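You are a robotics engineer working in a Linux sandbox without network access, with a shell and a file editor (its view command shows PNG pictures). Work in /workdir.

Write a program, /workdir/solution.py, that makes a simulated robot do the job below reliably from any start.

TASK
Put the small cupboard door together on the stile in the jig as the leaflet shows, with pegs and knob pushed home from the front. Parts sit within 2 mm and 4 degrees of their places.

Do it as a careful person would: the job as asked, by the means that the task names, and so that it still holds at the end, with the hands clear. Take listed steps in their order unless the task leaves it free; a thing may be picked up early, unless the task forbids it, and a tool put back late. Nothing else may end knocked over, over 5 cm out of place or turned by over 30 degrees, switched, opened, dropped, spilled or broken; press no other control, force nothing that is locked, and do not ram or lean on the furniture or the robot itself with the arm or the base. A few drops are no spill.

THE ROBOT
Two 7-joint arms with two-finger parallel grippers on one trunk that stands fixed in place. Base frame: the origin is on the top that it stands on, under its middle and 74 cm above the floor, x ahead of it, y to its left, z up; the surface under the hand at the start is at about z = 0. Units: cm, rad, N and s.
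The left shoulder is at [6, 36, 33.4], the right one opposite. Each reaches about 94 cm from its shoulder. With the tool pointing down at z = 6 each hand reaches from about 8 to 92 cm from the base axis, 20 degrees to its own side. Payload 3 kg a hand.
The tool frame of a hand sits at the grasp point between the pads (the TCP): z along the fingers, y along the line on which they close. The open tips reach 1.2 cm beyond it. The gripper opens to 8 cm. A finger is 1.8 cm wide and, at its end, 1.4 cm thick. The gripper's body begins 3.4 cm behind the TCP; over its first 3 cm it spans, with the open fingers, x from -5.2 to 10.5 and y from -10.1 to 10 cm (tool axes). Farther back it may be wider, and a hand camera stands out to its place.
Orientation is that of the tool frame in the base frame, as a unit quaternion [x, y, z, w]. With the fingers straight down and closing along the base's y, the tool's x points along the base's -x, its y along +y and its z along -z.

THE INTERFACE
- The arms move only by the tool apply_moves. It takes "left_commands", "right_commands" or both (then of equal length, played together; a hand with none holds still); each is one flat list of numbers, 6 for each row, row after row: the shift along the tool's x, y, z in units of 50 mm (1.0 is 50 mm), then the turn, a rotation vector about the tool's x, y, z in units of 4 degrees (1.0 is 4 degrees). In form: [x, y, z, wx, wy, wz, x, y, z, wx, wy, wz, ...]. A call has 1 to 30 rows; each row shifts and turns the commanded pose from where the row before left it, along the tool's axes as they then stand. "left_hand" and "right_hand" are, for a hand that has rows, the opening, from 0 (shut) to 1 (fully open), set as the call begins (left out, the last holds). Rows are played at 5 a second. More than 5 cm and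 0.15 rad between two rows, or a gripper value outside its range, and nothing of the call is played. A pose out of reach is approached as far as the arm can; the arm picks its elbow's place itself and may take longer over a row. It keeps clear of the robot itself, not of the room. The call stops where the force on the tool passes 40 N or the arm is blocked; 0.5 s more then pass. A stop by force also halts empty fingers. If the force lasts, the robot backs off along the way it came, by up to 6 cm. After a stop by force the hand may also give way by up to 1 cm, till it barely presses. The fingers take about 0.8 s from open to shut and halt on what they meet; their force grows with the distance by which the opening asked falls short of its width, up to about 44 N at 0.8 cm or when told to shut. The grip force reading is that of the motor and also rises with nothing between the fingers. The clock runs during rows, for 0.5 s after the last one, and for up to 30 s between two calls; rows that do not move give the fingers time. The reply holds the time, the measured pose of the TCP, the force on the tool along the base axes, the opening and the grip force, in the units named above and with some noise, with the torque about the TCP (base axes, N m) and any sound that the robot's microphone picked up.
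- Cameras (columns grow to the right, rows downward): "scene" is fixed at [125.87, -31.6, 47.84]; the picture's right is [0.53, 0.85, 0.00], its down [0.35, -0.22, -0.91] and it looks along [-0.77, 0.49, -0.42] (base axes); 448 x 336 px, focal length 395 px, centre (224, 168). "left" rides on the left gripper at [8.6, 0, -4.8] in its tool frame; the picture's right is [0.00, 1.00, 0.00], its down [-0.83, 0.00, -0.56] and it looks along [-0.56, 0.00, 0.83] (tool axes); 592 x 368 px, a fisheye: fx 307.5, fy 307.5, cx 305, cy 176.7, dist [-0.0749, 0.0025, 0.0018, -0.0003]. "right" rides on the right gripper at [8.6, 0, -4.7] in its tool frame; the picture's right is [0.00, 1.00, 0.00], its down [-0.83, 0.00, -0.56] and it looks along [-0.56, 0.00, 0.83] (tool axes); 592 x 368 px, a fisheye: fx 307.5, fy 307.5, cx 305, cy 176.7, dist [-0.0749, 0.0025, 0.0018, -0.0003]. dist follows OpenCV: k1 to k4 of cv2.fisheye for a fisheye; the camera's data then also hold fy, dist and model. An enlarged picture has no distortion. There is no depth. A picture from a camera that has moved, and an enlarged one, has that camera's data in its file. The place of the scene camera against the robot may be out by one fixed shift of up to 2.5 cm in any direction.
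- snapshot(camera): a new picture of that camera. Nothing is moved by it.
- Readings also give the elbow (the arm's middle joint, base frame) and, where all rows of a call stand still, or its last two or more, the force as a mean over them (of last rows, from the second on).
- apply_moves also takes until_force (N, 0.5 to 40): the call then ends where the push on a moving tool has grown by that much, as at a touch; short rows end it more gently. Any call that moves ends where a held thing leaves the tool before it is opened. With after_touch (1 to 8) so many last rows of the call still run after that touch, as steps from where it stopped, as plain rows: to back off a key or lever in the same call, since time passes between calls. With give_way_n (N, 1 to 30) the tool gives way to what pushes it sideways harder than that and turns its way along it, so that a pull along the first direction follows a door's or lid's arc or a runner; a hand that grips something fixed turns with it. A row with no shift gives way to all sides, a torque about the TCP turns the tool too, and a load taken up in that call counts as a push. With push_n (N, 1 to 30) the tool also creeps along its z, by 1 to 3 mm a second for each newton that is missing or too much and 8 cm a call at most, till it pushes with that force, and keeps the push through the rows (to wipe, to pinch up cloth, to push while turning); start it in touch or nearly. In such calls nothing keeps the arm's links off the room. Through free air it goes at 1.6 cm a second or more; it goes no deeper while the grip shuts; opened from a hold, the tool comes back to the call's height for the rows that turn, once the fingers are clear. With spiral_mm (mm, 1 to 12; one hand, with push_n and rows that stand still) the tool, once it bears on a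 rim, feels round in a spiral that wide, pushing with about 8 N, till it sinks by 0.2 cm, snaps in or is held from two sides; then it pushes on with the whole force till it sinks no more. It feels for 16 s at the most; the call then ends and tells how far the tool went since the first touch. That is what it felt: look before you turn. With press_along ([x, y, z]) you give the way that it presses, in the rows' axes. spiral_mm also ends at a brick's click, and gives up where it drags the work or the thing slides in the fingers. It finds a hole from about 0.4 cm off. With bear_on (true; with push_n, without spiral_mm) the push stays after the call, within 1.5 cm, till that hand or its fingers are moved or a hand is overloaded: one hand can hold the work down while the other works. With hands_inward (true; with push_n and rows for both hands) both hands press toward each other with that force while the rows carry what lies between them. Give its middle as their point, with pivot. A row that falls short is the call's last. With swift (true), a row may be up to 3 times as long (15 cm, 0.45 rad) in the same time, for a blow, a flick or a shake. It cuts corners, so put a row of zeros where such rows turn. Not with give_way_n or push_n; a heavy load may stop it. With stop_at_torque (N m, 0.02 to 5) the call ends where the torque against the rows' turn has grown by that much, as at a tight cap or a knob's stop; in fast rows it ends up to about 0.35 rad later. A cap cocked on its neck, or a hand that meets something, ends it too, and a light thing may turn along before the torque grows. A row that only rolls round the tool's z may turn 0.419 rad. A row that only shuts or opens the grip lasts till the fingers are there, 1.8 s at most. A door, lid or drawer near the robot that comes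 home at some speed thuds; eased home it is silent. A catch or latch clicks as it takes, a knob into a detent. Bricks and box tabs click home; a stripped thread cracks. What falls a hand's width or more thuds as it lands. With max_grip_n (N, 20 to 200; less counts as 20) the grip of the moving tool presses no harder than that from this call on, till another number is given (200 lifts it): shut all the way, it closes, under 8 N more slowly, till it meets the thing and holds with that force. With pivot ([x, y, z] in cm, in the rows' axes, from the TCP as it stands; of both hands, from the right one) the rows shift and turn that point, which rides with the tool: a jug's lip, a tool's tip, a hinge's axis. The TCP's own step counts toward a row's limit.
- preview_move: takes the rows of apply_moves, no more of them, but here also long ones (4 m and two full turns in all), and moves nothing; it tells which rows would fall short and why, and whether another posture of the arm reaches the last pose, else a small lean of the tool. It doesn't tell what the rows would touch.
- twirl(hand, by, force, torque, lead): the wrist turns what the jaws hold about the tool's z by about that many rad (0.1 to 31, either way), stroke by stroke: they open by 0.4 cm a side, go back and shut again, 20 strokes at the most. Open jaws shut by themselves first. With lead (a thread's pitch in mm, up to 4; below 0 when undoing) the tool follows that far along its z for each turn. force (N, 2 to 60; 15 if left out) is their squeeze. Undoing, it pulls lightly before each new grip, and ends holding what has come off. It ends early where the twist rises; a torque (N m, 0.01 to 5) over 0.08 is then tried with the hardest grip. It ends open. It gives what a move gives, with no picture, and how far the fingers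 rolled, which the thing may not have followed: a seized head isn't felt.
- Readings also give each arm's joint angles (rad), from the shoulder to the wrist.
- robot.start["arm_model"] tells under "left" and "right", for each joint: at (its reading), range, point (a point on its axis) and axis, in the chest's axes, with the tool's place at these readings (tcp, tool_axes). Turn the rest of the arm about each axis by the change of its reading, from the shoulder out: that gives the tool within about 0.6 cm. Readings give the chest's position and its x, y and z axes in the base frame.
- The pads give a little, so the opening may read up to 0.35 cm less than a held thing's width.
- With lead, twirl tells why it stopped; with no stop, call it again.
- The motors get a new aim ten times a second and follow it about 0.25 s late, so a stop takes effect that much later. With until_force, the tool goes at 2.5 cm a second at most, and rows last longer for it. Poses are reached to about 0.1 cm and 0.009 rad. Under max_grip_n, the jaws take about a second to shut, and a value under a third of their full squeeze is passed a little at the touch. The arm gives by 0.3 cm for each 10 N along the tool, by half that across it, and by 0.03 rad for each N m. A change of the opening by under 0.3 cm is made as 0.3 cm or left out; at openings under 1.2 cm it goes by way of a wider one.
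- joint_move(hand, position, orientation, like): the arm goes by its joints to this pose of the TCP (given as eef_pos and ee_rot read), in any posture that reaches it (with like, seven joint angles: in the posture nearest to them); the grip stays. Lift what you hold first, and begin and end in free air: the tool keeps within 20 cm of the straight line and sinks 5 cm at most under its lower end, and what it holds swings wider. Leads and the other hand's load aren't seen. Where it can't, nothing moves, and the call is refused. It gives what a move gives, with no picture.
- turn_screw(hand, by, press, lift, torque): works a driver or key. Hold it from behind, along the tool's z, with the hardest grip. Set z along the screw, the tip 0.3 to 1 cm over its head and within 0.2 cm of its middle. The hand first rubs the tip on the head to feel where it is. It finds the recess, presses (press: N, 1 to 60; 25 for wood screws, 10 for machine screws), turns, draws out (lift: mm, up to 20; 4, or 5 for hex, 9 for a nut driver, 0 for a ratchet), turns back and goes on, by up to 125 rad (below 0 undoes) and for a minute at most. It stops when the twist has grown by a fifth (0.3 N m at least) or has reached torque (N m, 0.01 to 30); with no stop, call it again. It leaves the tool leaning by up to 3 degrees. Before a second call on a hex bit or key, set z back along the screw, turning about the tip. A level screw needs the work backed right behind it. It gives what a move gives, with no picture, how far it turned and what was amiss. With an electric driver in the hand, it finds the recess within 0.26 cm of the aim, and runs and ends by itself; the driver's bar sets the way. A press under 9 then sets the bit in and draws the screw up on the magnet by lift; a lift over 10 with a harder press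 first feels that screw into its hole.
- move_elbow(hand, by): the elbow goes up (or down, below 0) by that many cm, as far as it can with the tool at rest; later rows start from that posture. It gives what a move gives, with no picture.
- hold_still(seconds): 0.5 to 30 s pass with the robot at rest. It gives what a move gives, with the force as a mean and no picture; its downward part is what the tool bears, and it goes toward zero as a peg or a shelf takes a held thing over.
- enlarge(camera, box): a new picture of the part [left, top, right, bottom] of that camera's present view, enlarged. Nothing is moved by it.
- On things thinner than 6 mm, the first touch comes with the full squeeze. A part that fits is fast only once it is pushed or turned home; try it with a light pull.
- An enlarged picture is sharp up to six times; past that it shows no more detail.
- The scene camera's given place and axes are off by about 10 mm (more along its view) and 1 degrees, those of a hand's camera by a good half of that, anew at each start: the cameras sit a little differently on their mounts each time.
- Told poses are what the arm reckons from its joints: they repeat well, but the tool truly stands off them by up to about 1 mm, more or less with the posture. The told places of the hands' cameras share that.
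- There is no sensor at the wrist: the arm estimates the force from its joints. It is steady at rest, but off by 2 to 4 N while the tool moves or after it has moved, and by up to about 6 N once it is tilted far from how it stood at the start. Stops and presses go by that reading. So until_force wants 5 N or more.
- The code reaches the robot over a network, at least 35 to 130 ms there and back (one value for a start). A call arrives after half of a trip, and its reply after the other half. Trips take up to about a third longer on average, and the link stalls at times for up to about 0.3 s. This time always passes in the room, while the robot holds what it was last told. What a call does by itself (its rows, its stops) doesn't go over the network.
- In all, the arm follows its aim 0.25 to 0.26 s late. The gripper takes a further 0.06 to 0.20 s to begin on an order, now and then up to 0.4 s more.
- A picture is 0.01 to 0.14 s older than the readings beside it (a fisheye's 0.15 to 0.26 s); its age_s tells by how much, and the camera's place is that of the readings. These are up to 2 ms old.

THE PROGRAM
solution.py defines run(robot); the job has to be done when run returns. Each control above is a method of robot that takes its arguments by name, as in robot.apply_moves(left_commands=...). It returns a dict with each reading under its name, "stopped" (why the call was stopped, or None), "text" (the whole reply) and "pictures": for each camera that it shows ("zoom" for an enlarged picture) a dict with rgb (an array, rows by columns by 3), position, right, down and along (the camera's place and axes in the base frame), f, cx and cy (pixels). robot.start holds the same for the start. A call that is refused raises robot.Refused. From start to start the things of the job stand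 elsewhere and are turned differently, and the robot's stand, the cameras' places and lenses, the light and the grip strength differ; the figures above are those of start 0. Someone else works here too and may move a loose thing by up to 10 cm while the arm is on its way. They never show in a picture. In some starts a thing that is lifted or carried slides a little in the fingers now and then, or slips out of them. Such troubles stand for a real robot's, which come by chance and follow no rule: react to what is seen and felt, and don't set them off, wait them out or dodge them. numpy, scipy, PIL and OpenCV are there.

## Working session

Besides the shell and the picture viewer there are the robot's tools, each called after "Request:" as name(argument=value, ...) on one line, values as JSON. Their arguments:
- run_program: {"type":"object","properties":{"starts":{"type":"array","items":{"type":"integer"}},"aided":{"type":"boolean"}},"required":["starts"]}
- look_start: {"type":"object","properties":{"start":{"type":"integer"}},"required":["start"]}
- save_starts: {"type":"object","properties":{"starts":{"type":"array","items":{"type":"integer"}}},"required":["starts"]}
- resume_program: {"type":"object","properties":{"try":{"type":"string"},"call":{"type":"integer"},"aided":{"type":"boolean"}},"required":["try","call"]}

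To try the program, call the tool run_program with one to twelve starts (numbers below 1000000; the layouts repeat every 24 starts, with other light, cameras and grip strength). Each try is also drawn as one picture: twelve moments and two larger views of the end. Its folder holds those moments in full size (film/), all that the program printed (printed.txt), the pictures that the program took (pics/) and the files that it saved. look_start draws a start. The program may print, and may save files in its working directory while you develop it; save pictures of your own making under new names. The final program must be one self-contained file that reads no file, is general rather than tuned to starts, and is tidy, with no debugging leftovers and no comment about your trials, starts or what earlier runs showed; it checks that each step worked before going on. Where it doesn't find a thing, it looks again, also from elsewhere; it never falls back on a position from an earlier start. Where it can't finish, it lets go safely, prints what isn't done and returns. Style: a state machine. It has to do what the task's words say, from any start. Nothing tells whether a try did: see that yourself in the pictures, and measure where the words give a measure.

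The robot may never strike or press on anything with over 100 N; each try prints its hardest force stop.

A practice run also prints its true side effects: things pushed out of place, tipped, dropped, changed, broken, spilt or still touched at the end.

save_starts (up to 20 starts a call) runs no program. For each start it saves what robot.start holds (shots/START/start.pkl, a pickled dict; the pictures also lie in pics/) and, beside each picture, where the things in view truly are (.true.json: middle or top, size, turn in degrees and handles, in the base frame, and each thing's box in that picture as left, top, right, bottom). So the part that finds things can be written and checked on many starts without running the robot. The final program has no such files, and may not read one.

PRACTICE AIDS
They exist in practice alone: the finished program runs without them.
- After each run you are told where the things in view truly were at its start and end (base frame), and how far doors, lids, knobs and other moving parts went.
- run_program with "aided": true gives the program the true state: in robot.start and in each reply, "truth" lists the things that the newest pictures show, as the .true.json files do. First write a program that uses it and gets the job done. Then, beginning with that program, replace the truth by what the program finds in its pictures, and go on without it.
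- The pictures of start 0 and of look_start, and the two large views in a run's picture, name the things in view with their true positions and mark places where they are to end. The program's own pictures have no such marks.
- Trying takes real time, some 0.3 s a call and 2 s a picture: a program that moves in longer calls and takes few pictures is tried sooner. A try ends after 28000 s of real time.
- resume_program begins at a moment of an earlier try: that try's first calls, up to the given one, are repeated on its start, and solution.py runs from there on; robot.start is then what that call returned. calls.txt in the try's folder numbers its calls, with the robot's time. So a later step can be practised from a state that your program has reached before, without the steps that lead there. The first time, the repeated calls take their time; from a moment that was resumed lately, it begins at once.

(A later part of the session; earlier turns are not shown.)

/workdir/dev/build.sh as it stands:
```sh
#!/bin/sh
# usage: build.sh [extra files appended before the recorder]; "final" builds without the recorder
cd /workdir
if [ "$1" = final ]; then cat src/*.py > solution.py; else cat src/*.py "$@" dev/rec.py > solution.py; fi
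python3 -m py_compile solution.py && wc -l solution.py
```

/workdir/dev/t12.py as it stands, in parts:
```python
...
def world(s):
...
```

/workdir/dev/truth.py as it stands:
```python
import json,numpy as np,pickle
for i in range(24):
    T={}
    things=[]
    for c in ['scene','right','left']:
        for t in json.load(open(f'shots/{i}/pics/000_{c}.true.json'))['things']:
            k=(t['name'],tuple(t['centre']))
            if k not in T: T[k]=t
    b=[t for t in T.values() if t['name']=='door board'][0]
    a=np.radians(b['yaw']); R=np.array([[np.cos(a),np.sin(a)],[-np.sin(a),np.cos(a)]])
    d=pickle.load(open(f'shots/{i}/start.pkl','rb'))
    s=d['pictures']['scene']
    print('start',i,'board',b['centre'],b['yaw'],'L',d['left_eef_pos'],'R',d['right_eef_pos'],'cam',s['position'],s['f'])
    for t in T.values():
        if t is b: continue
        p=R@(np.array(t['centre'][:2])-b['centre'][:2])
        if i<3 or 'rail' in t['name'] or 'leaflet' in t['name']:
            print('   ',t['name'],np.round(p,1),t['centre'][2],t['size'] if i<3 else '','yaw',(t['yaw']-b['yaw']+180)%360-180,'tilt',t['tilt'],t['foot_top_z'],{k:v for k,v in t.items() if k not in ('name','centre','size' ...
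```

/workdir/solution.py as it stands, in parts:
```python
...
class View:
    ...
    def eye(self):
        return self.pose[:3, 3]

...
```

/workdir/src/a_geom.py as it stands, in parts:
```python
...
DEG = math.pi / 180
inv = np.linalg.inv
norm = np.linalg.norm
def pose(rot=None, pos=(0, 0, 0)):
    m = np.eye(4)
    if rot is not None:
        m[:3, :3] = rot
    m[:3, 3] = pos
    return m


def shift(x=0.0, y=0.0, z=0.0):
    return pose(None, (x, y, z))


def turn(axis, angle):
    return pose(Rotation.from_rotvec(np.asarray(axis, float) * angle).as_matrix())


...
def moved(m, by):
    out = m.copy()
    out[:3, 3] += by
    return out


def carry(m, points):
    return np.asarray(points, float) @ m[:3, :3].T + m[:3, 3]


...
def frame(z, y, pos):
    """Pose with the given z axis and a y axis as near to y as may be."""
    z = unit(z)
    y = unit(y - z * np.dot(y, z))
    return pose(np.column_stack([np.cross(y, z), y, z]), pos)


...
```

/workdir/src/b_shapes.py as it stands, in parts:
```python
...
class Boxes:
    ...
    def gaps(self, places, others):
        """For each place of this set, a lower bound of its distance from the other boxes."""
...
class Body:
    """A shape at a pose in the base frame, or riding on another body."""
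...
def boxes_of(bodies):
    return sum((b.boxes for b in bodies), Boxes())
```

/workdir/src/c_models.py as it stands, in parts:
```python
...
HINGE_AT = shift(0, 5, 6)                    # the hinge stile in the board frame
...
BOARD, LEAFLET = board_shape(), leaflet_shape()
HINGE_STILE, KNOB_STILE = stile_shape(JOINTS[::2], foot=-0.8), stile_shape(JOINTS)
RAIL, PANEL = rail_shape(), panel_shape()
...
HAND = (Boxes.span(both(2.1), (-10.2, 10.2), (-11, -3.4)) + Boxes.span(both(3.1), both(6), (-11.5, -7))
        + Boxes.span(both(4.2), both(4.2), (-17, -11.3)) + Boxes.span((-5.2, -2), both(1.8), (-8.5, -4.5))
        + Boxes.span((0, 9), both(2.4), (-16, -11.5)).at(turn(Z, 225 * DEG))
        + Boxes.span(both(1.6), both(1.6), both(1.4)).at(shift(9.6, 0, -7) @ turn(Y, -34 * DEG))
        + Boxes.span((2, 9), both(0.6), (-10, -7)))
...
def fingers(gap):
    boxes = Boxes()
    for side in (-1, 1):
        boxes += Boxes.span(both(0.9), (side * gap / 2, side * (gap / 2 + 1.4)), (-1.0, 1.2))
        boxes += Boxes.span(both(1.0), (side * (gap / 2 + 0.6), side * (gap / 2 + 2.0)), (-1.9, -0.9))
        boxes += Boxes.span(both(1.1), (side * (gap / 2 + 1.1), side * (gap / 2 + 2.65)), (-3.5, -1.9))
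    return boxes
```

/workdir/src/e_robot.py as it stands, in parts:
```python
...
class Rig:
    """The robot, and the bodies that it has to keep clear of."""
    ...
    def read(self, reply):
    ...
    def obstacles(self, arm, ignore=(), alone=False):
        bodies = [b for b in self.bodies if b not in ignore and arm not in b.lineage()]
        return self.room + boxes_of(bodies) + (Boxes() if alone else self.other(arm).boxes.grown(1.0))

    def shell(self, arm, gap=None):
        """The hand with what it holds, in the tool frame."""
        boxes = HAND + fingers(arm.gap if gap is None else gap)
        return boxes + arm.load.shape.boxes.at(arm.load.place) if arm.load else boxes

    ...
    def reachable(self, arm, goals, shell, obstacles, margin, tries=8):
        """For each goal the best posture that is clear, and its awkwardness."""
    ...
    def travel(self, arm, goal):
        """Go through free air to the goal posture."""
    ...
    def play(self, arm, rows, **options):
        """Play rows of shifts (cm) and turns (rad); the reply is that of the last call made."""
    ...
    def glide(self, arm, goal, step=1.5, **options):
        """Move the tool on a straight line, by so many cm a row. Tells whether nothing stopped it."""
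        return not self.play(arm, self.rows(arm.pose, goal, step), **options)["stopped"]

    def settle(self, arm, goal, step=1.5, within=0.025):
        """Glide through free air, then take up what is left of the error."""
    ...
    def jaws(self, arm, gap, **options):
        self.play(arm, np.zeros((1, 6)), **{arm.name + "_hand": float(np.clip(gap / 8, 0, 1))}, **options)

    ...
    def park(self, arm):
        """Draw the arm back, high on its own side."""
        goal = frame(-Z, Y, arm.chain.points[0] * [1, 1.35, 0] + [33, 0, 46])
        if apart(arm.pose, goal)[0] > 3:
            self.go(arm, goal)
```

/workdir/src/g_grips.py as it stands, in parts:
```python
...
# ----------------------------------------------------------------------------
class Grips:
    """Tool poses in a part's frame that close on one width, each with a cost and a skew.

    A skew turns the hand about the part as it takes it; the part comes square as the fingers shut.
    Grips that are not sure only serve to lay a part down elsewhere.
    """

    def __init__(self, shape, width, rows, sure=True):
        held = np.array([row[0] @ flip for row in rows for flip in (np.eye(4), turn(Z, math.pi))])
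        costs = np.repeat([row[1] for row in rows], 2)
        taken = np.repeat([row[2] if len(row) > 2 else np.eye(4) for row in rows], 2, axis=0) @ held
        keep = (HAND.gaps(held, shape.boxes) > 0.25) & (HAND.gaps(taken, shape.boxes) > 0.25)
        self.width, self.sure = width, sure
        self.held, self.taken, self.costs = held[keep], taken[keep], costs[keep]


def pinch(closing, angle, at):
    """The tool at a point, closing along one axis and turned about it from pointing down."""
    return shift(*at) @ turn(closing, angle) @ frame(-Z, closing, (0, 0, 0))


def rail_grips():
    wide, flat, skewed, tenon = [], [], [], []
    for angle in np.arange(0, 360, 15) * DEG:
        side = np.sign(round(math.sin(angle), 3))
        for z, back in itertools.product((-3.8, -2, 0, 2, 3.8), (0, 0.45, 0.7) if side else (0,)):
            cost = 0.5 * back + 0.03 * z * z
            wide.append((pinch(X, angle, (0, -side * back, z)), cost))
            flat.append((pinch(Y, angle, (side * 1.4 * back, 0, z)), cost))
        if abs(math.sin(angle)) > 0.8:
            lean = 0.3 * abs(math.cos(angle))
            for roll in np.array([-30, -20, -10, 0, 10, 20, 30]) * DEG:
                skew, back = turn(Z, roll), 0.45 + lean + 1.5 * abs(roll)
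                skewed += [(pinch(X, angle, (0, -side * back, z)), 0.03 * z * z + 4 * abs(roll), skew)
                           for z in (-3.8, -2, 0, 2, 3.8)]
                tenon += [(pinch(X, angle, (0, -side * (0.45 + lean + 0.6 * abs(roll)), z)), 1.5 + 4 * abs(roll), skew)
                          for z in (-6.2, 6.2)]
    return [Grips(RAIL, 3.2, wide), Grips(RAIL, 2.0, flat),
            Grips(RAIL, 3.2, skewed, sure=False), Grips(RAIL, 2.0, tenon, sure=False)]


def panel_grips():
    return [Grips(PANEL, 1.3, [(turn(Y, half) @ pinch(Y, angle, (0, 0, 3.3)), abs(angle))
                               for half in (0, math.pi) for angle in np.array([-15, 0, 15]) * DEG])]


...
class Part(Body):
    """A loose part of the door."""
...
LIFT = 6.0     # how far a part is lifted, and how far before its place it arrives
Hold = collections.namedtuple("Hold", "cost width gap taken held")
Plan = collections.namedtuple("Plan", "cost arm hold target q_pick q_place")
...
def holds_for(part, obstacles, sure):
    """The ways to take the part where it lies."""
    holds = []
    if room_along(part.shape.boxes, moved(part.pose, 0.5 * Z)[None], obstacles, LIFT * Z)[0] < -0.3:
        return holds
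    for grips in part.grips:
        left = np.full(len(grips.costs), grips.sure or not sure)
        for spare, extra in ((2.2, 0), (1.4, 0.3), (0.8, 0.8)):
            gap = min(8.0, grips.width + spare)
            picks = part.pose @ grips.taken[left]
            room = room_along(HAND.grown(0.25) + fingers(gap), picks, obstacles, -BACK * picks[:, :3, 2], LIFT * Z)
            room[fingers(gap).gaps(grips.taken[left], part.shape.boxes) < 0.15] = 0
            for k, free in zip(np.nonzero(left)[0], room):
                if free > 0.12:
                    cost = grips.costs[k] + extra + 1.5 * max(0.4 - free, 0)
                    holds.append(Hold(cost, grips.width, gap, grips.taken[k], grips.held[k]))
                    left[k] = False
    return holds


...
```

```bash
cd /workdir; cat dev/lib.py dev/rec.py dev/x_survey.py dev/t12.py dev/t13.py; python3 dev/truth.py
```

```text
import pickle,glob,time,sys
exec(''.join(open(f).read() for f in sorted(glob.glob('/workdir/src/*.py'))))
np.set_printoptions(precision=3,suppress=True,linewidth=150)
def draw(v,bodies,sc=1,extra=()):
    im=cv2.resize(v.rgb[...,::-1].copy(),None,fx=sc,fy=sc,interpolation=cv2.INTER_CUBIC if sc>=1 else cv2.INTER_AREA)
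    scr=boxes_of(list(bodies)+list(extra))
    for k,b in enumerate(bodies):
        pts,n=v.outline(b,scr,900)
        if len(pts):
            px,_=v.project(carry(b.pose,pts))
            for p in (px+0.5)*sc: cv2.circle(im,(int(p[0]),int(p[1])),0,[(0,255,0),(0,0,255),(255,0,255),(0,255,255)][k%4],-1)
    return im
def sheet(ims,nc,out='/workdir/dev/m.png'):
    h=max(i.shape[0] for i in ims); w=max(i.shape[1] for i in ims); nr=(len(ims)+nc-1)//nc
    M=np.zeros((nr*h,nc*w,3),np.uint8)
    for k,i in enumerate(ims):
        r,c=divmod(k,nc); M[r*h:r*h+i.shape[0],c*w:c*w+i.shape[1]]=i
    cv2.imwrite(out,M)
def ortho(v,F,xr,yr,s,grid=1):
    A,Bq=np.meshgrid(np.arange(xr[0],xr[1],1/s)+.5/s,np.arange(yr[0],yr[1],1/s)+.5/s)
    px,ok=v.project(carry(F,np.dstack([A,Bq,0*A])))
    im=cv2.remap(v.rgb[...,::-1].copy(),px.astype('f4'),None,cv2.INTER_CUBIC)
    for g in np.arange(math.ceil(xr[0]/grid)*grid,xr[1],grid):
        x=int((g-xr[0])*s); im[::4,x]=(0,255,0); cv2.putText(im,f'{g:g}',(x,12),0,.4,(0,0,255),1)
    for g in np.arange(math.ceil(yr[0]/grid)*grid,yr[1],grid):
        y=int((g-yr[0])*s); im[y,::4]=(0,255,0); cv2.putText(im,f'{g:g}',(0,y),0,.4,(0,0,255),1)
    return im
def unpack(r):
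    if isinstance(r,str): return r
    r['pictures']={c:{**p,'rgb':cv2.imdecode(np.frombuffer(p['rgb'],np.uint8),1)} for c,p in r['pictures'].items()}; return r
def records(d):
    f=open(d+'/rec.pkl','rb')
    while True:
        try: n,kw,r=pickle.load(f)
        except EOFError: return
        yield n,kw,unpack(r)
class End(BaseException): pass
class Replay:
    class Refused(Exception): pass
    def __init__(s,d,upto=10**9):
        s.it=records(d); s.start=next(s.it)[2]; s.n=0; s.upto=upto; s.truth=s.start.get('truth'); s.time=0
    def __getattr__(s,name):
        def call(**kw):
            s.n+=1
            try: n,k,r=next(s.it)
            except StopIteration: raise End('end')
            if n!=name or s.n>s.upto: raise End(f'call {s.n}: recorded {n}, asked {name}')
            if isinstance(r,str): raise s.Refused(r)
            s.time=r.get('time',s.time)
            if r.get('truth'): s.truth=r['truth']
            return r
        return call
def true_things(start):
    import json
    T={}
    for c in ['scene','right','left']:
        for t in json.load(open(f'/workdir/shots/{start%24}/pics/000_{c}.true.json'))['things']: T[t['name'],tuple(t['centre'])]=t
    return list(T.values())
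def true_board(start):
    b=[t for t in true_things(start) if t['name']=='door board'][0]; return shift(*b['centre'][:2],0)@turn(Z,135*DEG)
def load_views(d):
    it=records(d); st=next(it)[2]
    class R: start=st
    rig=Rig(R); arms={"left": rig.left, "right": rig.right, "scene": None}
    v0=[rig.view_of(p, arms[n]) for n,p in st['pictures'].items()]; vs=[]; truth={}
    for n,kw,r in it:
        if isinstance(r,str): continue
        rig.read(r)
        for t in r.get('truth') or []: truth[t['name'],tuple(t['centre'])]=t
        if n=='enlarge': vs.append(rig.view_of(r['pictures']['zoom'],arms[kw['camera']])); vs[-1].cam=kw['camera']
    return rig,v0,vs,list(truth.values())
def calibrated(d):
    s=int(d.split('start')[1]); rig,v0,vs,truth=load_views(d)
    B,sc=find_board(v0,rig.rng); B,sc=find_board(vs,rig.rng,B)
    board=Body('board',BOARD,B); hinge=Body('hinge',HINGE_STILE,HINGE_AT,board)
    stile=Body('stile',KNOB_STILE,shift(0,-11,3)@turn(X,math.pi),board)
    panels=[Body('panel',PANEL,shift(x,y,6.45),board) for x,y in PANEL_RACKS]
    L=[rig.left.lens,rig.right.lens,rig.scene_lens]
    sl={board:[3,3,.05,.001,.001,.1],hinge:None,stile:None,panels[0]:None,panels[1]:None}
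    fit(vs,sl,rough=(3,2,1.2,.7),reach=(.5,.3,.2,.1),lenses=L,count=200)
    return rig,vs,list(sl),true_things(s)
def cached(d):
    s=int(d.split('start')[1]); rig,v0,vs,truth=load_views(d); B,L=pickle.load(open('/workdir/dev/cache.pkl','rb'))[d]
    rig.left.lens.fix,rig.right.lens.fix,rig.scene_lens.fix=L
    board=Body('board',BOARD,B); hinge=Body('hinge',HINGE_STILE,HINGE_AT,board)
    stile=Body('stile',KNOB_STILE,shift(0,-11,3)@turn(X,math.pi),board)
    panels=[Body('panel',PANEL,shift(x,y,6.45),board) for x,y in PANEL_RACKS]
    pins=[Body('peg',PEG,shift(x,y,CRADLE_TOP),board) for x,y in PEG_CRADLES]+[Body('knob',KNOB,shift(*KNOB_CRADLE,CRADLE_TOP),board)]
    return rig,vs,[board,hinge,stile]+panels+pins,true_things(s)
SURVEYS=sorted(glob.glob('/workdir/runs/009*')+glob.glob('/workdir/runs/010*'))


import pickle, time as _time
np.set_printoptions(precision=3, suppress=True, linewidth=170)
def _pack(r):
    r=dict(r); r['pictures']={c:{**p,'rgb':cv2.imencode('.png',p['rgb'])[1].tobytes()} for c,p in r.get('pictures',{}).items()}
    return r
class Rec:
    def __init__(s,robot):
        s.r=robot; s.start=robot.start; s.Refused=robot.Refused; s.f=open('rec.pkl','wb'); pickle.dump(('start',{},_pack(robot.start)),s.f); s.n=0; s.truth=robot.start.get('truth'); s.time=0
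    def __getattr__(s,name):
        def call(**kw):
            s.n+=1
            try: r=getattr(s.r,name)(**kw)
            except s.Refused as e:
                print('   [refused]',name,e); pickle.dump((name,kw,str(e)),s.f); s.f.flush(); raise
            pickle.dump((name,kw,_pack(r)),s.f); s.f.flush()
            s.time=r.get('time',s.time)
            if r.get('truth'): s.truth=r['truth']
            if r['stopped']: print(f'   [call {s.n} {name} stopped]',r['stopped'][:150])
            for k in r:
                if 'sound' in k or 'hear' in k or 'microphone' in k: print(f'   [call {s.n}]',k,r[k])
            return r
        return call
_run=run
def run(robot):
    t=_time.time()
    try: _run(Rec(robot))
    finally: print('real',round(_time.time()-t),'cpu',round(_time.process_time()))


def run(robot):
    rig = Rig(robot)
    arms = {"left": rig.left, "right": rig.right, "scene": None}
    views = [rig.view_of(p, arms[name]) for name, p in robot.start["pictures"].items()]
    B, score = find_board(views, rig.rng)
    s = Shape()
    s.boxes = Boxes.span(both(35), (17, 55), (0, 27)) + Boxes.span((-45, 38), both(24), (0, 16))
    rig.bodies = [Body("unknown", s, B)]
    plan = [(rig.right, [((-25, 2, 42), (-22, 2, 2)), ((-42, 8, 33), (-22, -2, 2)), ((-16, 26, 44), (-14, 8, 2)), ((-8, 8, 44), (-2, 28, 12))]),
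            (rig.left, [((2, -6, 42), (-12, 0, 2)), ((-14, -22, 34), (-18, 2, 2)), ((-2, 14, 40), (-14, 8, 2)), ((20, -14, 34), (18, 0, 4))])]
    for arm, looks in plan:
        own = []
        for eye, at in looks:
            offs = np.vstack([np.zeros(3), 6 * np.eye(3), -6 * np.eye(3)[:2], rig.rng.normal(size=(3, 3)) * 8])
            t = _time.process_time()
            q, cost = rig.viewpoint(arm, carry(B, at), carry(B, np.array(eye) + offs), 0.15 * norm(offs, axis=1), own)
            if not np.isfinite(cost):
                print('no view', eye)
                continue
            try:
                rig.travel(arm, q)
            except Trouble as e:
                print(e)
                continue
            own.append(rig.picture(arm, carry(arm.pose @ CAMERA_MOUNT, grid((-7.2, 7.2), (-7.8, 5.5), [10]))))
        rig.park(arm)
    rig.picture(None, carry(B, grid((-42, 36), (-22, 24), (0, 10))))
    rig.picture(None, carry(B, grid((-42, 2), (-22, 24), (0, 10))))
exec(open('/workdir/dev/lib.py').read())
# planner on true layouts
def true_rail(t):
    c=t['centre']; h=t['foot_top_z'][1]-t['foot_top_z'][0]; R=turn(Z,t['yaw']*DEG)
    if t['tilt']==0: return shift(*c)@R
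    if abs(h-2)<.3: return shift(*c)@R@turn(X,90*DEG)
    if abs(h-3.2)<.3: return shift(*c)@R@turn(Y,90*DEG)
def world(s):
    st=pickle.load(open(f'/workdir/shots/{s}/start.pkl','rb'))
    class R: start=st
    rig=Rig(R); B=true_board(s); T=true_things(s)
    board=Body('board',BOARD,B); hinge=Body('hinge',HINGE_STILE,HINGE_AT,board)
    stile=Part('stile',shift(0,-11,3)@turn(X,math.pi),board)
    panels=[Part('panel',shift(x,y,6.45),board) for x,y in PANEL_RACKS]
    pins=[Part('peg',shift(x,y,CRADLE_TOP),board) for x,y in PEG_CRADLES]+[Part('knob',shift(*KNOB_CRADLE,CRADLE_TOP),board)]
    lf=[t for t in T if 'leaflet' in t['name']]
    L=shift(*lf[0]['centre'][:2],0)@turn(Z,lf[0]['yaw']*DEG)@shift(0,-9.65,0) if lf else B@shift(0,23,0)
    rails=[]
    for t in T:
        if 'rail' in t['name']:
            m=true_rail(t)
            if m is None: m=[x for x in pickle.load(open('/workdir/runs/009_start17/found.pkl','rb'))[1:] if norm(x[:3,3]-t['centre'])<1][0]
            rails.append(Part('rail',m)); rails[-1].name=t['name']
    rig.bodies=[board,hinge,stile,Body('leaflet',LEAFLET,L)]+panels+pins+rails
    return rig,board,stile,panels,pins,rails
def desc(p,board,part):
    if p is None: return 'None'
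    F=inv(board.pose)@p.target@p.grip
    return f'{p.arm.name} c={p.cost:.1f} w={p.width} gap={p.gap:.1f} toolz={F[:3,2].round(2)} camside={F[:3,0].round(2)} tcp={F[:3,3].round(1)}'
if __name__=='__main__' and len(sys.argv)>2:
  for s in range(int(sys.argv[1]),int(sys.argv[2])):
    rig,board,stile,panels,pins,rails=world(s); print(s)
    for r in sorted(rails,key=lambda r:r.name[0]!='m'):
        t=time.process_time(); out=[]
        flips=[np.eye(4),turn(X,math.pi)]
        sets=[[board.pose@shift(0,5,12.1)@turn(Z,a)@f for a in(0,math.pi) for f in flips]] if r.name[0]=='m' else [[board.pose@shift(u,5,12.1)@turn(Z,a)@f for f in flips] for u,a in((-10,0),(10,math.pi))]
        for T in sets:
            def liking(places,t):
                tip=np.einsum('nab,nb->na',inv(places@CAMERA_MOUNT),np.c_[np.array(T)[t][:,:3,3]-[0,0,7.4],np.ones(len(t))])
                return 3*np.maximum(np.arctan2(norm(tip[:,:2],axis=1),tip[:,2])-.4,0)
            out.append(desc(choose(rig,r,T,-Z,liking),board,r))
        print('  ',r.name[:3],carry(inv(board.pose),r.middle).round(0),' | '.join(out),round(time.process_time()-t,1))
import sys
A=sys.argv[1:]; sys.argv=sys.argv[:1]
exec(open('/workdir/dev/t12.py').read())
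SYM=[np.eye(4),turn(X,math.pi),turn(Y,math.pi),turn(Z,math.pi)]
for s in range(int(A[0]),int(A[1])):
    rig,board,stile,panels,pins,rails=world(s); print(s)
    slots=[0,-10,10]
    for r in sorted(rails,key=lambda r:r.name[0]!='m'):
        t=time.process_time(); u=slots.pop(0)
        T=[board.pose@shift(u,5,12.1)@turn(Z,math.pi*(u>0))@f for f in (SYM if u==0 else SYM[:2])]
        p=choose(rig,r,T,-Z); msg='direct %.1f'%p.cost if p else ''
        if not p:
            obs=rig.room+boxes_of([b for b in rig.bodies if b is not r]); H=holds_for(r,obs,False); spots=free_spots(rig,board,r)
            msg=f'holds {len(H)} spots {len(spots)}'
            for sp in spots if H else []:
                p=choose(rig,r,[sp@f for f in SYM],-Z,sure=False)
                if p:
                    old=r.pose; r.pose=p.target; p2=choose(rig,r,T,-Z); r.pose=old
                    msg+=f' stage {p.arm.name} {p.cost:.1f} w{p.hold.width} gap{p.hold.gap:.1f} skew{apart(p.hold.taken,p.hold.held)[1]/DEG:.0f} at {carry(inv(board.pose),sp[:3,3])[:2].round()} then {p2.cost if p2 else -1:.1f}'
                    if p2: break
                else: msg+=' x'
        print('  ',r.name[:3],carry(inv(board.pose),r.middle).round(0),msg,round(time.process_time()-t,1))
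        r.pose=T[0]
start 0 board [50.6, 3.9, 3.6] 135.0 L [51.11, 36.75, 39.14] R [60.54, -10.2, 38.15] cam [125.87 -31.6   47.84] 394.6
    knob stile [  0.1 -11. ] 3.0 [26.0, 2.0, 3.2] yaw 0.0 tilt 180 [1.4, 4.6] 
    end rail [-29.7 -16.8] 2.4 [3.2, 2.0, 13.8] yaw 47.0 tilt 90 [1.4, 3.4] 
    middle rail [-23.2 -16.5] 8.3 [3.2, 2.0, 13.8] yaw 168.0 tilt 0 [1.4, 15.2] 
    end rail [-9.1 10.8] 2.4 [3.2, 2.0, 13.8] yaw 74.0 tilt 90 [1.4, 3.4] 
    cherry door panel [25.  4.] 6.5 [7.9, 1.3, 10.1] yaw 0.0 tilt 0 [1.4, 11.5] 
    cherry door panel [25.  11.5] 6.5 [7.9, 1.3, 10.1] yaw 0.0 tilt 0 [1.4, 11.5] 
    walnut peg [ 18.5 -11.1] 3.2 [1.3, 1.3, 3.1] yaw 0.0 tilt 90 [2.6, 3.9] 
    walnut peg [ 23.  -11.1] 3.2 [1.3, 1.3, 3.1] yaw 0.0 tilt 90 [2.6, 3.9] 
    walnut peg [ 27.5 -11.1] 3.2 [1.3, 1.3, 3.1] yaw 0.0 tilt 90 [2.6, 3.9] 
    walnut peg [ 32.  -11.1] 3.2 [1.3, 1.3, 3.1] yaw 0.0 tilt 90 [2.6, 3.9] 
    walnut door knob [25.  -4.7] 3.2 [2.2, 2.2, 4.3] yaw 0.0 tilt 90 [2.1, 4.3] 
    hinge stile [0.  5.1] 6.0 [26.0, 2.0, 3.2] yaw 0.0 tilt 0 [4.4, 7.6] 
    cupboard door leaflet [ 0.8 31.4] 13.3 [42.0, 19.3, 26.5] yaw -8.0 tilt 0 [0.0, 26.5] 
start 1 board [47.0, 0.3, 3.6] 135.0 L [45.98, 29.41, 34.02] R [55.43, -10.4, 31.22] cam [155.84 -38.88  58.37] 461.6
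    knob stile [  0. -11.] 3.0 [26.0, 2.0, 3.2] yaw 0.0 tilt 180 [1.4, 4.6] 
    end rail [-17.7  12.7] 2.4 [3.2, 2.0, 13.8] yaw 173.0 tilt 90 [1.4, 3.4] 
    middle rail [-25.5  13.4] 2.4 [3.2, 2.0, 13.8] yaw 116.0 tilt 90 [1.4, 3.4] 
    end rail [-29.5  -9.1] 2.4 [3.2, 2.0, 13.8] yaw 179.0 tilt 90 [1.4, 3.4] 
    cherry door panel [25.  4.] 6.5 [7.9, 1.3, 10.1] yaw 0.0 tilt 0 [1.4, 11.5] 
    cherry door panel [25.  11.5] 6.5 [7.9, 1.3, 10.1] yaw 0.0 tilt 0 [1.4, 11.5] 
    walnut peg [ 18.5 -11.2] 3.2 [1.3, 1.3, 3.1] yaw 0.0 tilt 90 [2.6, 3.9] 
    walnut peg [ 23.1 -11.2] 3.2 [1.3, 1.3, 3.1] yaw 0.0 tilt 90 [2.6, 3.9] 
    walnut peg [ 27.5 -11.2] 3.2 [1.3, 1.3, 3.1] yaw 0.0 tilt 90 [2.6, 3.9] 
    walnut peg [ 32.  -11.2] 3.2 [1.3, 1.3, 3.1] yaw 0.0 tilt 90 [2.6, 3.9] 
    walnut door knob [25.  -4.8] 3.2 [2.2, 2.2, 4.3] yaw 0.0 tilt 90 [2.1, 4.3] 
    hinge stile [-0.   4.9] 6.0 [26.0, 2.0, 3.2] yaw 0.0 tilt 0 [4.4, 7.6] 
    cupboard door leaflet [-2.1 35.8] 13.3 [42.0, 19.3, 26.5] yaw -5.0 tilt 0 [0.0, 26.5] 
start 2 board [54.1, 21.6, 3.6] 135.0 L [43.21, 45.62, 37.15] R [55.64, 6.4, 32.26] cam [135.51  22.05  46.71] 439.8
    knob stile [ -0.1 -11. ] 3.0 [26.0, 2.0, 3.2] yaw 0.0 tilt 180 [1.4, 4.6] 
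    end rail [-18.5   8.4] 2.4 [3.2, 2.0, 13.8] yaw 0.0 tilt 90 [1.4, 3.4] 
    middle rail [-25.6  -5.9] 2.4 [3.2, 2.0, 13.8] yaw 91.0 tilt 90 [1.4, 3.4] 
    end rail [-13.2  -0.1] 2.4 [3.2, 2.0, 13.8] yaw -73.0 tilt 90 [1.4, 3.4] 
    cherry door panel [25.  4.] 6.5 [7.9, 1.3, 10.1] yaw 0.0 tilt 0 [1.4, 11.5] 
    cherry door panel [25.  11.5] 6.5 [7.9, 1.3, 10.1] yaw 0.0 tilt 0 [1.4, 11.5] 
    walnut peg [ 18.5 -11.1] 3.2 [1.3, 1.3, 3.1] yaw 0.0 tilt 90 [2.6, 3.9] 
    walnut peg [ 23.  -11.1] 3.2 [1.3, 1.3, 3.1] yaw 0.0 tilt 90 [2.6, 3.9] 
    walnut peg [ 27.5 -11.1] 3.2 [1.3, 1.3, 3.1] yaw 0.0 tilt 90 [2.6, 3.9] 
    walnut peg [ 32.  -11.2] 3.2 [1.3, 1.3, 3.1] yaw 0.0 tilt 90 [2.6, 3.9] 
    walnut door knob [25.  -4.7] 3.2 [2.2, 2.2, 4.3] yaw 0.0 tilt 90 [2.1, 4.3] 
    hinge stile [-0.1  5. ] 6.0 [26.0, 2.0, 3.2] yaw 0.0 tilt 0 [4.4, 7.6] 
    cupboard door leaflet [ 7.1 30.6] 13.3 [42.0, 19.3, 26.5] yaw -3.0 tilt 0 [0.0, 26.5] 
start 3 board [47.0, 7.4, 3.6] 135.0 L [46.18, 43.0, 31.85] R [51.48, -0.26, 39.7] cam [128.96 -15.47  46.  ] 445.0
    end rail [-5.6 13.8] 2.4  yaw 92.0 tilt 90 [1.4, 3.4] 
    middle rail [-27.1   2.6] 8.3  yaw -124.0 tilt 0 [1.4, 15.2] 
    end rail [-30.   -2.5] 2.4  yaw -170.0 tilt 90 [1.4, 3.4] 
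start 4 board [54.1, 21.6, 3.6] 135.0 L [33.61, 48.38, 30.29] R [55.07, 10.22, 30.64] cam [127.15  44.42  48.18] 447.0
    end rail [-12.  -16.6] 2.4  yaw 51.0 tilt 90 [1.4, 3.4] 
    middle rail [-4.2 11.8] 4.4  yaw 105.0 tilt 90 [3.4, 5.4] 
    end rail [-5.7 12.4] 2.4  yaw -80.0 tilt 90 [1.4, 3.4] 
    cupboard door leaflet [ 6.9 33.2] 13.3  yaw 9.0 tilt 0 [0.0, 26.5] 
start 5 board [47.0, 0.4, 3.6] 135.0 L [44.54, 28.06, 34.23] R [69.05, -9.64, 35.48] cam [108.34 -52.18  43.47] 379.8
    end rail [-2.9 12.5] 2.4  yaw -127.0 tilt 90 [1.4, 3.4] 
    middle rail [-24.1  -0.9] 5.0  yaw -171.0 tilt 90 [4.0, 6.0] 
    end rail [-15.   14.7] 2.4  yaw 72.0 tilt 90 [1.4, 3.4] 
start 6 board [47.0, 7.4, 3.6] 135.0 L [49.08, 45.87, 33.14] R [48.45, 2.05, 39.37] cam [156.74 -49.7   57.91] 461.6
    end rail [-16.4   0.7] 2.4  yaw -134.0 tilt 90 [1.4, 3.4] 
    middle rail [-34.6 -10.3] 2.4  yaw -126.0 tilt 90 [1.4, 3.4] 
    end rail [-19.   -6.3] 2.4  yaw -99.0 tilt 90 [1.4, 3.4] 
    cupboard door leaflet [-4. 36.] 13.3  yaw -13.0 tilt 0 [0.0, 26.5] 
start 7 board [47.0, 0.3, 3.6] 135.0 L [43.49, 39.13, 33.92] R [56.05, -6.34, 30.68] cam [113.91 -41.87  40.52] 450.1
    end rail [-23.8  -5.7] 8.3  yaw -120.0 tilt 0 [1.4, 15.2] 
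    middle rail [-29.7  -3.4] 2.4  yaw 5.0 tilt 90 [1.4, 3.4] 
    end rail [-16.   -6.9] 2.4  yaw -86.0 tilt 90 [1.4, 3.4] 
    cupboard door leaflet [-1.9 29.8] 13.3  yaw -1.0 tilt 0 [0.0, 26.5] 
start 8 board [43.5, -3.2, 3.6] 135.0 L [51.16, 31.11, 29.67] R [47.99, -7.39, 36.84] cam [124.11  -1.39  54.03] 412.1
    end rail [-26.   4.] 2.4  yaw 85.0 tilt 90 [1.4, 3.4] 
    middle rail [-9.4 12.9] 2.4  yaw -118.0 tilt 90 [1.4, 3.4] 
    end rail [-24.6 -14.1] 2.4  yaw 107.0 tilt 90 [1.4, 3.4] 
    cupboard door leaflet [ 3.3 29.7] 13.3  yaw 1.0 tilt 0 [0.0, 26.5] 
start 9 board [47.0, 0.4, 3.6] 135.0 L [49.0, 40.66, 30.44] R [48.05, -6.88, 39.0] cam [125.59 -37.14  41.56] 434.8
    end rail [-19.   14.8] 2.4  yaw -126.0 tilt 90 [1.4, 3.4] 
    middle rail [-4.2 12.9] 2.4  yaw -92.0 tilt 90 [1.4, 3.4] 
    end rail [-33.   -2.4] 2.4  yaw 150.0 tilt 90 [1.4, 3.4] 
    cupboard door leaflet [-7.3 35.6] 13.3  yaw 2.0 tilt 0 [0.0, 26.5] 
start 10 board [47.0, 0.3, 3.6] 135.0 L [40.42, 38.73, 36.31] R [62.29, -13.01, 38.03] cam [127.06 -21.9   53.98] 382.1
    end rail [-31.3  -7.1] 2.4  yaw 159.0 tilt 90 [1.4, 3.4] 
    middle rail [-14.6  -4.4] 2.4  yaw -70.0 tilt 90 [1.4, 3.4] 
    end rail [-31.7 -16.7] 2.4  yaw 104.0 tilt 90 [1.4, 3.4] 
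start 11 board [54.1, 21.6, 3.6] 135.0 L [46.16, 48.83, 31.44] R [55.81, 5.46, 34.21] cam [155.7  -10.49  65.03] 461.6
    end rail [-2.1 11.2] 2.4  yaw 100.0 tilt 90 [1.4, 3.4] 
    middle rail [-22.7  -6.2] 8.3  yaw 32.0 tilt 0 [1.4, 15.2] 
    end rail [-13.4  -6.8] 2.4  yaw -80.0 tilt 90 [1.4, 3.4] 
    cupboard door leaflet [ 5.4 33.3] 13.3  yaw -6.0 tilt 0 [0.0, 26.5] 
start 12 board [47.0, 7.4, 3.6] 135.0 L [42.05, 51.37, 35.25] R [48.54, -1.84, 30.47] cam [165.9  -12.76  38.62] 461.6
    end rail [-19.2 -13.6] 2.4  yaw -40.0 tilt 90 [1.4, 3.4] 
    middle rail [-25.1 -11.4] 5.0  yaw 16.0 tilt 90 [4.0, 6.0] 
    end rail [-26.1  13.5] 2.4  yaw -56.0 tilt 90 [1.4, 3.4] 
    cupboard door leaflet [-7.  38.5] 13.3  yaw -9.0 tilt 0 [0.0, 26.5] 
start 13 board [47.0, 7.4, 3.6] 135.0 L [40.72, 45.72, 37.11] R [54.09, -4.09, 37.38] cam [115.61 -46.28  38.99] 405.5
    end rail [-5.  16.8] 2.4  yaw -120.0 tilt 90 [1.4, 3.4] 
    middle rail [-34.1   3.4] 2.4  yaw -61.0 tilt 90 [1.4, 3.4] 
    end rail [-17.2 -16.6] 8.3  yaw 134.0 tilt 0 [1.4, 15.2] 
    cupboard door leaflet [-9.  36.7] 13.3  yaw -12.0 tilt 0 [0.0, 26.5] 
start 14 board [47.0, 7.4, 3.6] 135.0 L [48.26, 49.66, 36.96] R [63.41, 2.23, 30.64] cam [146.33 -45.3   54.83] 461.6
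    end rail [-10.3 -17. ] 2.4  yaw -104.0 tilt 90 [1.4, 3.4] 
    middle rail [-22.3  14.3] 2.4  yaw 104.0 tilt 90 [1.4, 3.4] 
    end rail [ 2.5 16.1] 2.4  yaw 104.0 tilt 90 [1.4, 3.4] 
start 15 board [47.0, 7.4, 3.6] 135.0 L [46.09, 44.7, 34.84] R [48.47, 3.14, 31.85] cam [139.    20.99  43.44] 410.5
    end rail [-19.    0.6] 2.4  yaw 51.0 tilt 90 [1.4, 3.4] 
    middle rail [-34.  -13.9] 2.4  yaw -88.0 tilt 90 [1.4, 3.4] 
    end rail [-18.5  15. ] 2.4  yaw 54.0 tilt 90 [1.4, 3.4] 
    cupboard door leaflet [-8.7 38.8] 13.3  yaw 12.0 tilt 0 [0.0, 26.5] 
start 16 board [47.0, 7.4, 3.6] 135.0 L [44.56, 41.09, 33.83] R [62.12, -1.35, 32.15] cam [129.29 -24.99  37.41] 421.9
    end rail [-16.9  14.1] 2.4  yaw -61.0 tilt 90 [1.4, 3.4] 
    middle rail [-34.7  -9.3] 8.3  yaw 23.0 tilt 0 [1.4, 15.2] 
    end rail [-29.4   7.2] 2.4  yaw -4.0 tilt 90 [1.4, 3.4] 
start 17 board [47.0, 0.3, 3.6] 135.0 L [46.93, 36.79, 32.35] R [52.97, -6.34, 39.05] cam [145.21 -37.87  68.73] 461.6
    end rail [-14.8  22.9] 5.0  yaw -52.0 tilt 52 [-0.7, 10.8] 
    middle rail [ -6.4 -16.6] 2.4  yaw -88.0 tilt 90 [1.4, 3.4] 
    end rail [-6.2 19.5] 1.0  yaw 95.0 tilt 90 [0.0, 2.0] 
start 18 board [50.6, 3.9, 3.6] 135.0 L [40.81, 38.31, 37.54] R [62.53, -8.37, 31.75] cam [132.05 -14.14  52.34] 414.4
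    end rail [-11.2  -7.1] 2.4  yaw -93.0 tilt 90 [1.4, 3.4] 
    middle rail [-32.6   7. ] 2.4  yaw -12.0 tilt 90 [1.4, 3.4] 
    end rail [ -3.3 -16.3] 2.4  yaw 100.0 tilt 90 [1.4, 3.4] 
start 19 board [47.0, 0.4, 3.6] 135.0 L [54.17, 38.09, 35.26] R [65.52, -5.18, 30.96] cam [117.   -45.39  45.85] 401.1
    end rail [-20.6  -3.1] 2.4  yaw 173.0 tilt 90 [1.4, 3.4] 
    middle rail [-31.7 -10.5] 2.4  yaw -151.0 tilt 90 [1.4, 3.4] 
    end rail [-29.9   8.6] 2.4  yaw 14.0 tilt 90 [1.4, 3.4] 
start 20 board [54.1, 21.6, 3.6] 135.0 L [38.62, 49.14, 40.01] R [60.85, 1.15, 37.03] cam [ 7.99 97.25 37.69] 431.1
    end rail [-30.5  12.7] 2.4  yaw 147.0 tilt 90 [1.4, 3.4] 
    middle rail [ -4.8 -15. ] 2.4  yaw -75.0 tilt 90 [1.4, 3.4] 
    end rail [-5.8 10.6] 2.4  yaw -76.0 tilt 90 [1.4, 3.4] 
start 21 board [47.0, 7.4, 3.6] 135.0 L [42.38, 52.15, 38.33] R [59.75, -2.56, 30.98] cam [132.36  17.33  50.01] 368.2
    end rail [-34.6   7.7] 8.3  yaw 37.0 tilt 0 [1.4, 15.2] 
    middle rail [-17.7  19.7] 1.6  yaw 2.0 tilt 90 [0.0, 3.2] 
    end rail [-30.3  -7. ] 2.4  yaw -174.0 tilt 90 [1.4, 3.4] 
start 22 board [47.0, 0.3, 3.6] 135.0 L [49.18, 34.11, 34.79] R [64.08, -9.71, 32.66] cam [172.28 -21.33  50.76] 461.6
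    end rail [-34.8   1.3] 2.4  yaw -86.0 tilt 90 [1.4, 3.4] 
    middle rail [-16.3  -5.8] 2.4  yaw 141.0 tilt 90 [1.4, 3.4] 
    end rail [ -2.7 -15.6] 2.4  yaw 93.0 tilt 90 [1.4, 3.4] 
start 23 board [47.0, 7.4, 3.6] 135.0 L [48.75, 46.18, 29.08] R [56.02, -1.13, 35.75] cam [125.79 -25.42  36.37] 431.9
    end rail [-21.4 -13.2] 2.4  yaw 107.0 tilt 90 [1.4, 3.4] 
    middle rail [-29.5   4.2] 2.4  yaw 78.0 tilt 90 [1.4, 3.4] 
    end rail [-14.4  -0.2] 2.4  yaw -149.0 tilt 90 [1.4, 3.4] 
```

View /workdir/start0/pics/000_scene.png

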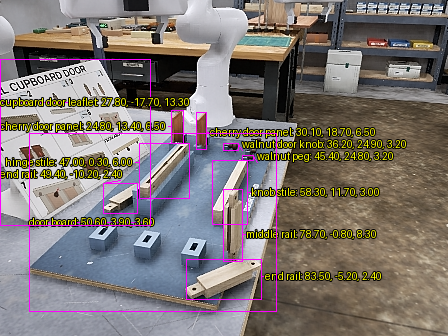

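```bash
cd /workdir; python3 - <<'E'
s=open('src/g_grips.py').read()
a=s.index("def rail_grips():"); b=s.index("def panel_grips():")
s=s[:a]+'''def rail_grips():
    wide, flat, skewed, tenon = [], [], [], []
    for angle in np.arange(0, 360, 15) * DEG:
        side = np.sign(round(math.sin(angle), 3))
        for z, back in itertools.product((-3.8, -2, 0, 2, 3.8), (0, 0.45, 0.7) if side else (0,)):
            cost = 0.5 * back + 0.03 * z * z
            wide.append((pinch(X, angle, (0, -side * back, z)), cost))
            flat.append((pinch(Y, angle, (side * 1.4 * back, 0, z)), cost))
    for side, roll in itertools.product((-1, 1), np.array([-24, -16, -11, -6, 0, 6, 11, 16, 24]) * DEG):
        for rows, closing, up, top, half, spots, bites in (
                (skewed, X, Y, 1.0, 1.6, (-3.8, -2, 0, 2, 3.8), (0.5, 0.75, 1.1)),
                (skewed, Y, X, 1.6, 1.0, (-3.8, -2, 0, 2, 3.8), (0.6, 1.1)),
                (tenon, X, Y, 0.4, 1.0, (-6.0, 6.0), (0.5, 0.75))):
            for z, bite in itertools.product(spots, bites):
                height = top - bite + TIP * math.cos(roll) - half * math.sin(abs(roll))
                taken = turn(Z, roll) @ frame(-side * up, closing, (0, 0, 0))
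                rows.append((moved(taken, side * height * up + z * Z), 0.03 * z * z + 4 * abs(roll) + 2 / bite, 2 * half))
    return [Grips(RAIL, 3.2, wide), Grips(RAIL, 2.0, flat)] + [
        Grips(RAIL, width, [row[:2] for row in skewed + tenon if row[2] == width], sure=False) for width in (2.0, 3.2)]


'''+s[b:]
s=s.replace('''    """Tool poses in a part's frame that close on one width, each with a cost and a skew.

    A skew turns the hand about the part as it takes it; the part comes square as the fingers shut.
    Grips that are not sure only serve to lay a part down elsewhere.
    """''','''    """Tool poses in a part's frame that close on one width, each with a cost.

    Grips that are not sure, being shallow or skewed, only serve to lay a part down elsewhere.
    """''')
s=s.replace('''        taken = np.repeat([row[2] if len(row) > 2 else np.eye(4) for row in rows], 2, axis=0) @ held
        keep = (HAND.gaps(held, shape.boxes) > 0.25) & (HAND.gaps(taken, shape.boxes) > 0.25)
        self.width, self.sure = width, sure
        self.held, self.taken, self.costs = held[keep], taken[keep], costs[keep]
''','''        keep = HAND.gaps(held, shape.boxes) > 0.25
        self.width, self.sure, self.tools, self.costs = width, sure, held[keep], costs[keep]
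''')
s=s.replace('"cost width gap taken held"','"cost width gap tool"').replace("grips.taken[k], grips.held[k]","grips.tools[k]").replace("grips.taken","grips.tools").replace("hold.taken","hold.tool").replace("hold.held","hold.tool")
s=s.replace("class Grips:","TIP = 1.2      # how far the fingertips reach beyond the tool's origin\n\n\nclass Grips:")
open('src/g_grips.py','w').write(s)
E
cat > dev/t14.py <<'E'
import sys
A=sys.argv[1:]; sys.argv=sys.argv[:1]
exec(open('/workdir/dev/t12.py').read())
for s in range(24):
    rig,board,stile,panels,pins,rails=world(s)
    lf=rig.bodies[3]
    for r in rails:
        obs=rig.room+boxes_of([b for b in rig.bodies if b is not r])
        if holds_for(r,obs,True): continue
        H=holds_for(r,obs,False); H.sort(key=lambda h:h.cost)
        d=''
        if H:
            h=H[0]; d=f'cost {h.cost:.1f} w{h.width} gap{h.gap:.1f} at {h.tool[:3,3].round(2)} z {h.tool[:3,2].round(2)}'
        print(s,r.name[:3],carry(inv(board.pose),r.middle).round(0),len(H),d,'leaf v',carry(inv(board.pose),lf.middle)[1].round(1))
E
export OMP_NUM_THREADS=1; time python3 dev/t14.py
```

```text
3 end [-6. 14.  2.] 34 cost 3.6 w3.2 gap5.4 at [0.   1.12 0.  ] z [-0.19 -0.98  0.  ] leaf v 23.0
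4 end [-6. 12.  2.] 0  leaf v 23.7
5 end [-3. 13.  2.] 16 cost 3.8 w3.2 gap5.4 at [0.   1.12 0.  ] z [ 0.19 -0.98  0.  ] leaf v 23.0
6 end [-16.   1.   2.] 24 cost 3.7 w2.0 gap4.2 at [0.   0.85 6.  ] z [ 0. -1.  0.] leaf v 26.6
7 mid [-30.  -3.   2.] 16 cost 3.7 w2.0 gap4.2 at [ 0.    0.85 -6.  ] z [ 0. -1.  0.] leaf v 20.1
8 mid [-9. 13.  2.] 0  leaf v 20.0
9 mid [-4. 13.  2.] 34 cost 3.8 w3.2 gap5.4 at [0.   1.12 0.  ] z [ 0.19 -0.98  0.  ] leaf v 25.9
11 end [-2. 11.  2.] 0  leaf v 23.7
11 end [-13.  -7.   2.] 2 cost 4.9 w3.2 gap5.4 at [0.   1.53 2.  ] z [-0.1  -0.99  0.  ] leaf v 23.7
12 end [-19. -14.   2.] 0  leaf v 29.0
14 end [ 3. 16.  2.] 0  leaf v 23.0
15 end [-19.   1.   2.] 16 cost 3.9 w3.2 gap5.4 at [0.   1.12 2.  ] z [ 0.19 -0.98  0.  ] leaf v 29.4
17 end [-15.  23.   5.] 0  leaf v 23.0
17 end [-6. 20.  1.] 0  leaf v 23.0
20 mid [ -5. -15.   2.] 32 cost 3.8 w3.2 gap4.6 at [0.   1.45 3.8 ] z [ 0. -1.  0.] leaf v 23.0
20 end [-6. 11.  2.] 0  leaf v 23.0
21 mid [-18.  20.   2.] 0  leaf v 23.0
22 end [ -3. -16.   2.] 36 cost 4.0 w3.2 gap4.0 at [ 0.    1.45 -2.  ] z [ 0. -1.  0.] leaf v 23.0
real	0m40.569s
user	0m38.199s
sys	0m2.287s
```

```bash
cd /workdir; cat > dev/x_drag.py <<'E'


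def true_rail(t):
    c=t['centre']; R=turn(Z,t['yaw']*DEG)
    return shift(*c)@R if t['tilt']==0 else shift(*c)@R@turn(X,90*DEG)
def run(robot):
    rig = Rig(robot)
    T=robot.start['truth']
    b=[t for t in T if t['name']=='door board'][0]; B=shift(*b['centre'][:2],0)@turn(Z,135*DEG)
    board=Body('board',BOARD,B); hinge=Body('hinge',HINGE_STILE,HINGE_AT,board)
    stile=Part('stile',shift(0,-11,3)@turn(X,math.pi),board)
    rails=[Part('rail',true_rail(t)) for t in T if 'rail' in t['name']]
    rig.bodies=[board,hinge,stile,Body('leaflet',LEAFLET,B@shift(0,23,0))]+rails
    r=min(rails,key=lambda r:norm(carry(inv(B),r.middle)-[-3,12,2]))
    def show(tag):
        rep=robot.snapshot(camera='scene')
        for t in rep['truth']:
            if 'rail' in t['name'] and carry(inv(B),t['centre'])[1]>8 or t['name']=='door board': print(tag,t['name'],carry(inv(B),t['centre']).round(2),round(t['yaw']-135),t['tilt'])
    show('before')
    arm=rig.right; rig.park(rig.left); rig.jaws(arm,5.0)
    best=None
    for s,lean in itertools.product((1,-1),(0,.25,-.25)):
        g=frame(-Z,s*r.pose[:3,2],r.middle+Z*1.0)@turn(Y,lean)@shift(z=-1.2-.9*abs(lean))
        room=(HAND+fingers(5)).gaps(g[None],rig.obstacles(arm,[r],True))[0]
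        q,c=rig.reachable(arm,moved(g,6*Z),rig.shell(arm),rig.obstacles(arm),.3,24)
        if room>.5 and (best is None or c[0]+4*abs(lean)<best[0]): best=(c[0]+4*abs(lean),g,q[0],lean,room)
    c,g,q,lean,room=best; print('lean',lean,'room',room,'cost',c)
    rig.travel(arm,q)
    rig.settle(arm,moved(g,.6*Z))
    print('free force',arm.force)
    rig.glide(arm,moved(g,-.5*Z),.2,until_force=5); print('touch',arm.force,(arm.middle-g[:3,3]).round(2))
    for push,by in ((4,(-4,1,0)),(8,(-5,0,0))):
        goal=moved(arm.pose,B[:3,:3]@by)
        rep=rig.play(arm,rig.rows(arm.pose,goal,.6),push_n=push,press_along=(arm.pose[:3,:3].T@-Z).tolist())
        print(rep['text'][:330].replace('\n',' | ')); print(arm.force,carry(inv(B),arm.middle)); show(f'after {push}')
    goal=turn(Z,.3)@arm.pose; goal[:3,3]=arm.middle
    rep=rig.play(arm,rig.rows(arm.pose,goal,.6),push_n=6,press_along=(arm.pose[:3,:3].T@-Z).tolist()); show('turned')
    rig.glide(arm,moved(arm.pose,6*Z)); show('end')
E
dev/build.sh dev/x_drag.py
```

```text
1418 solution.py
```

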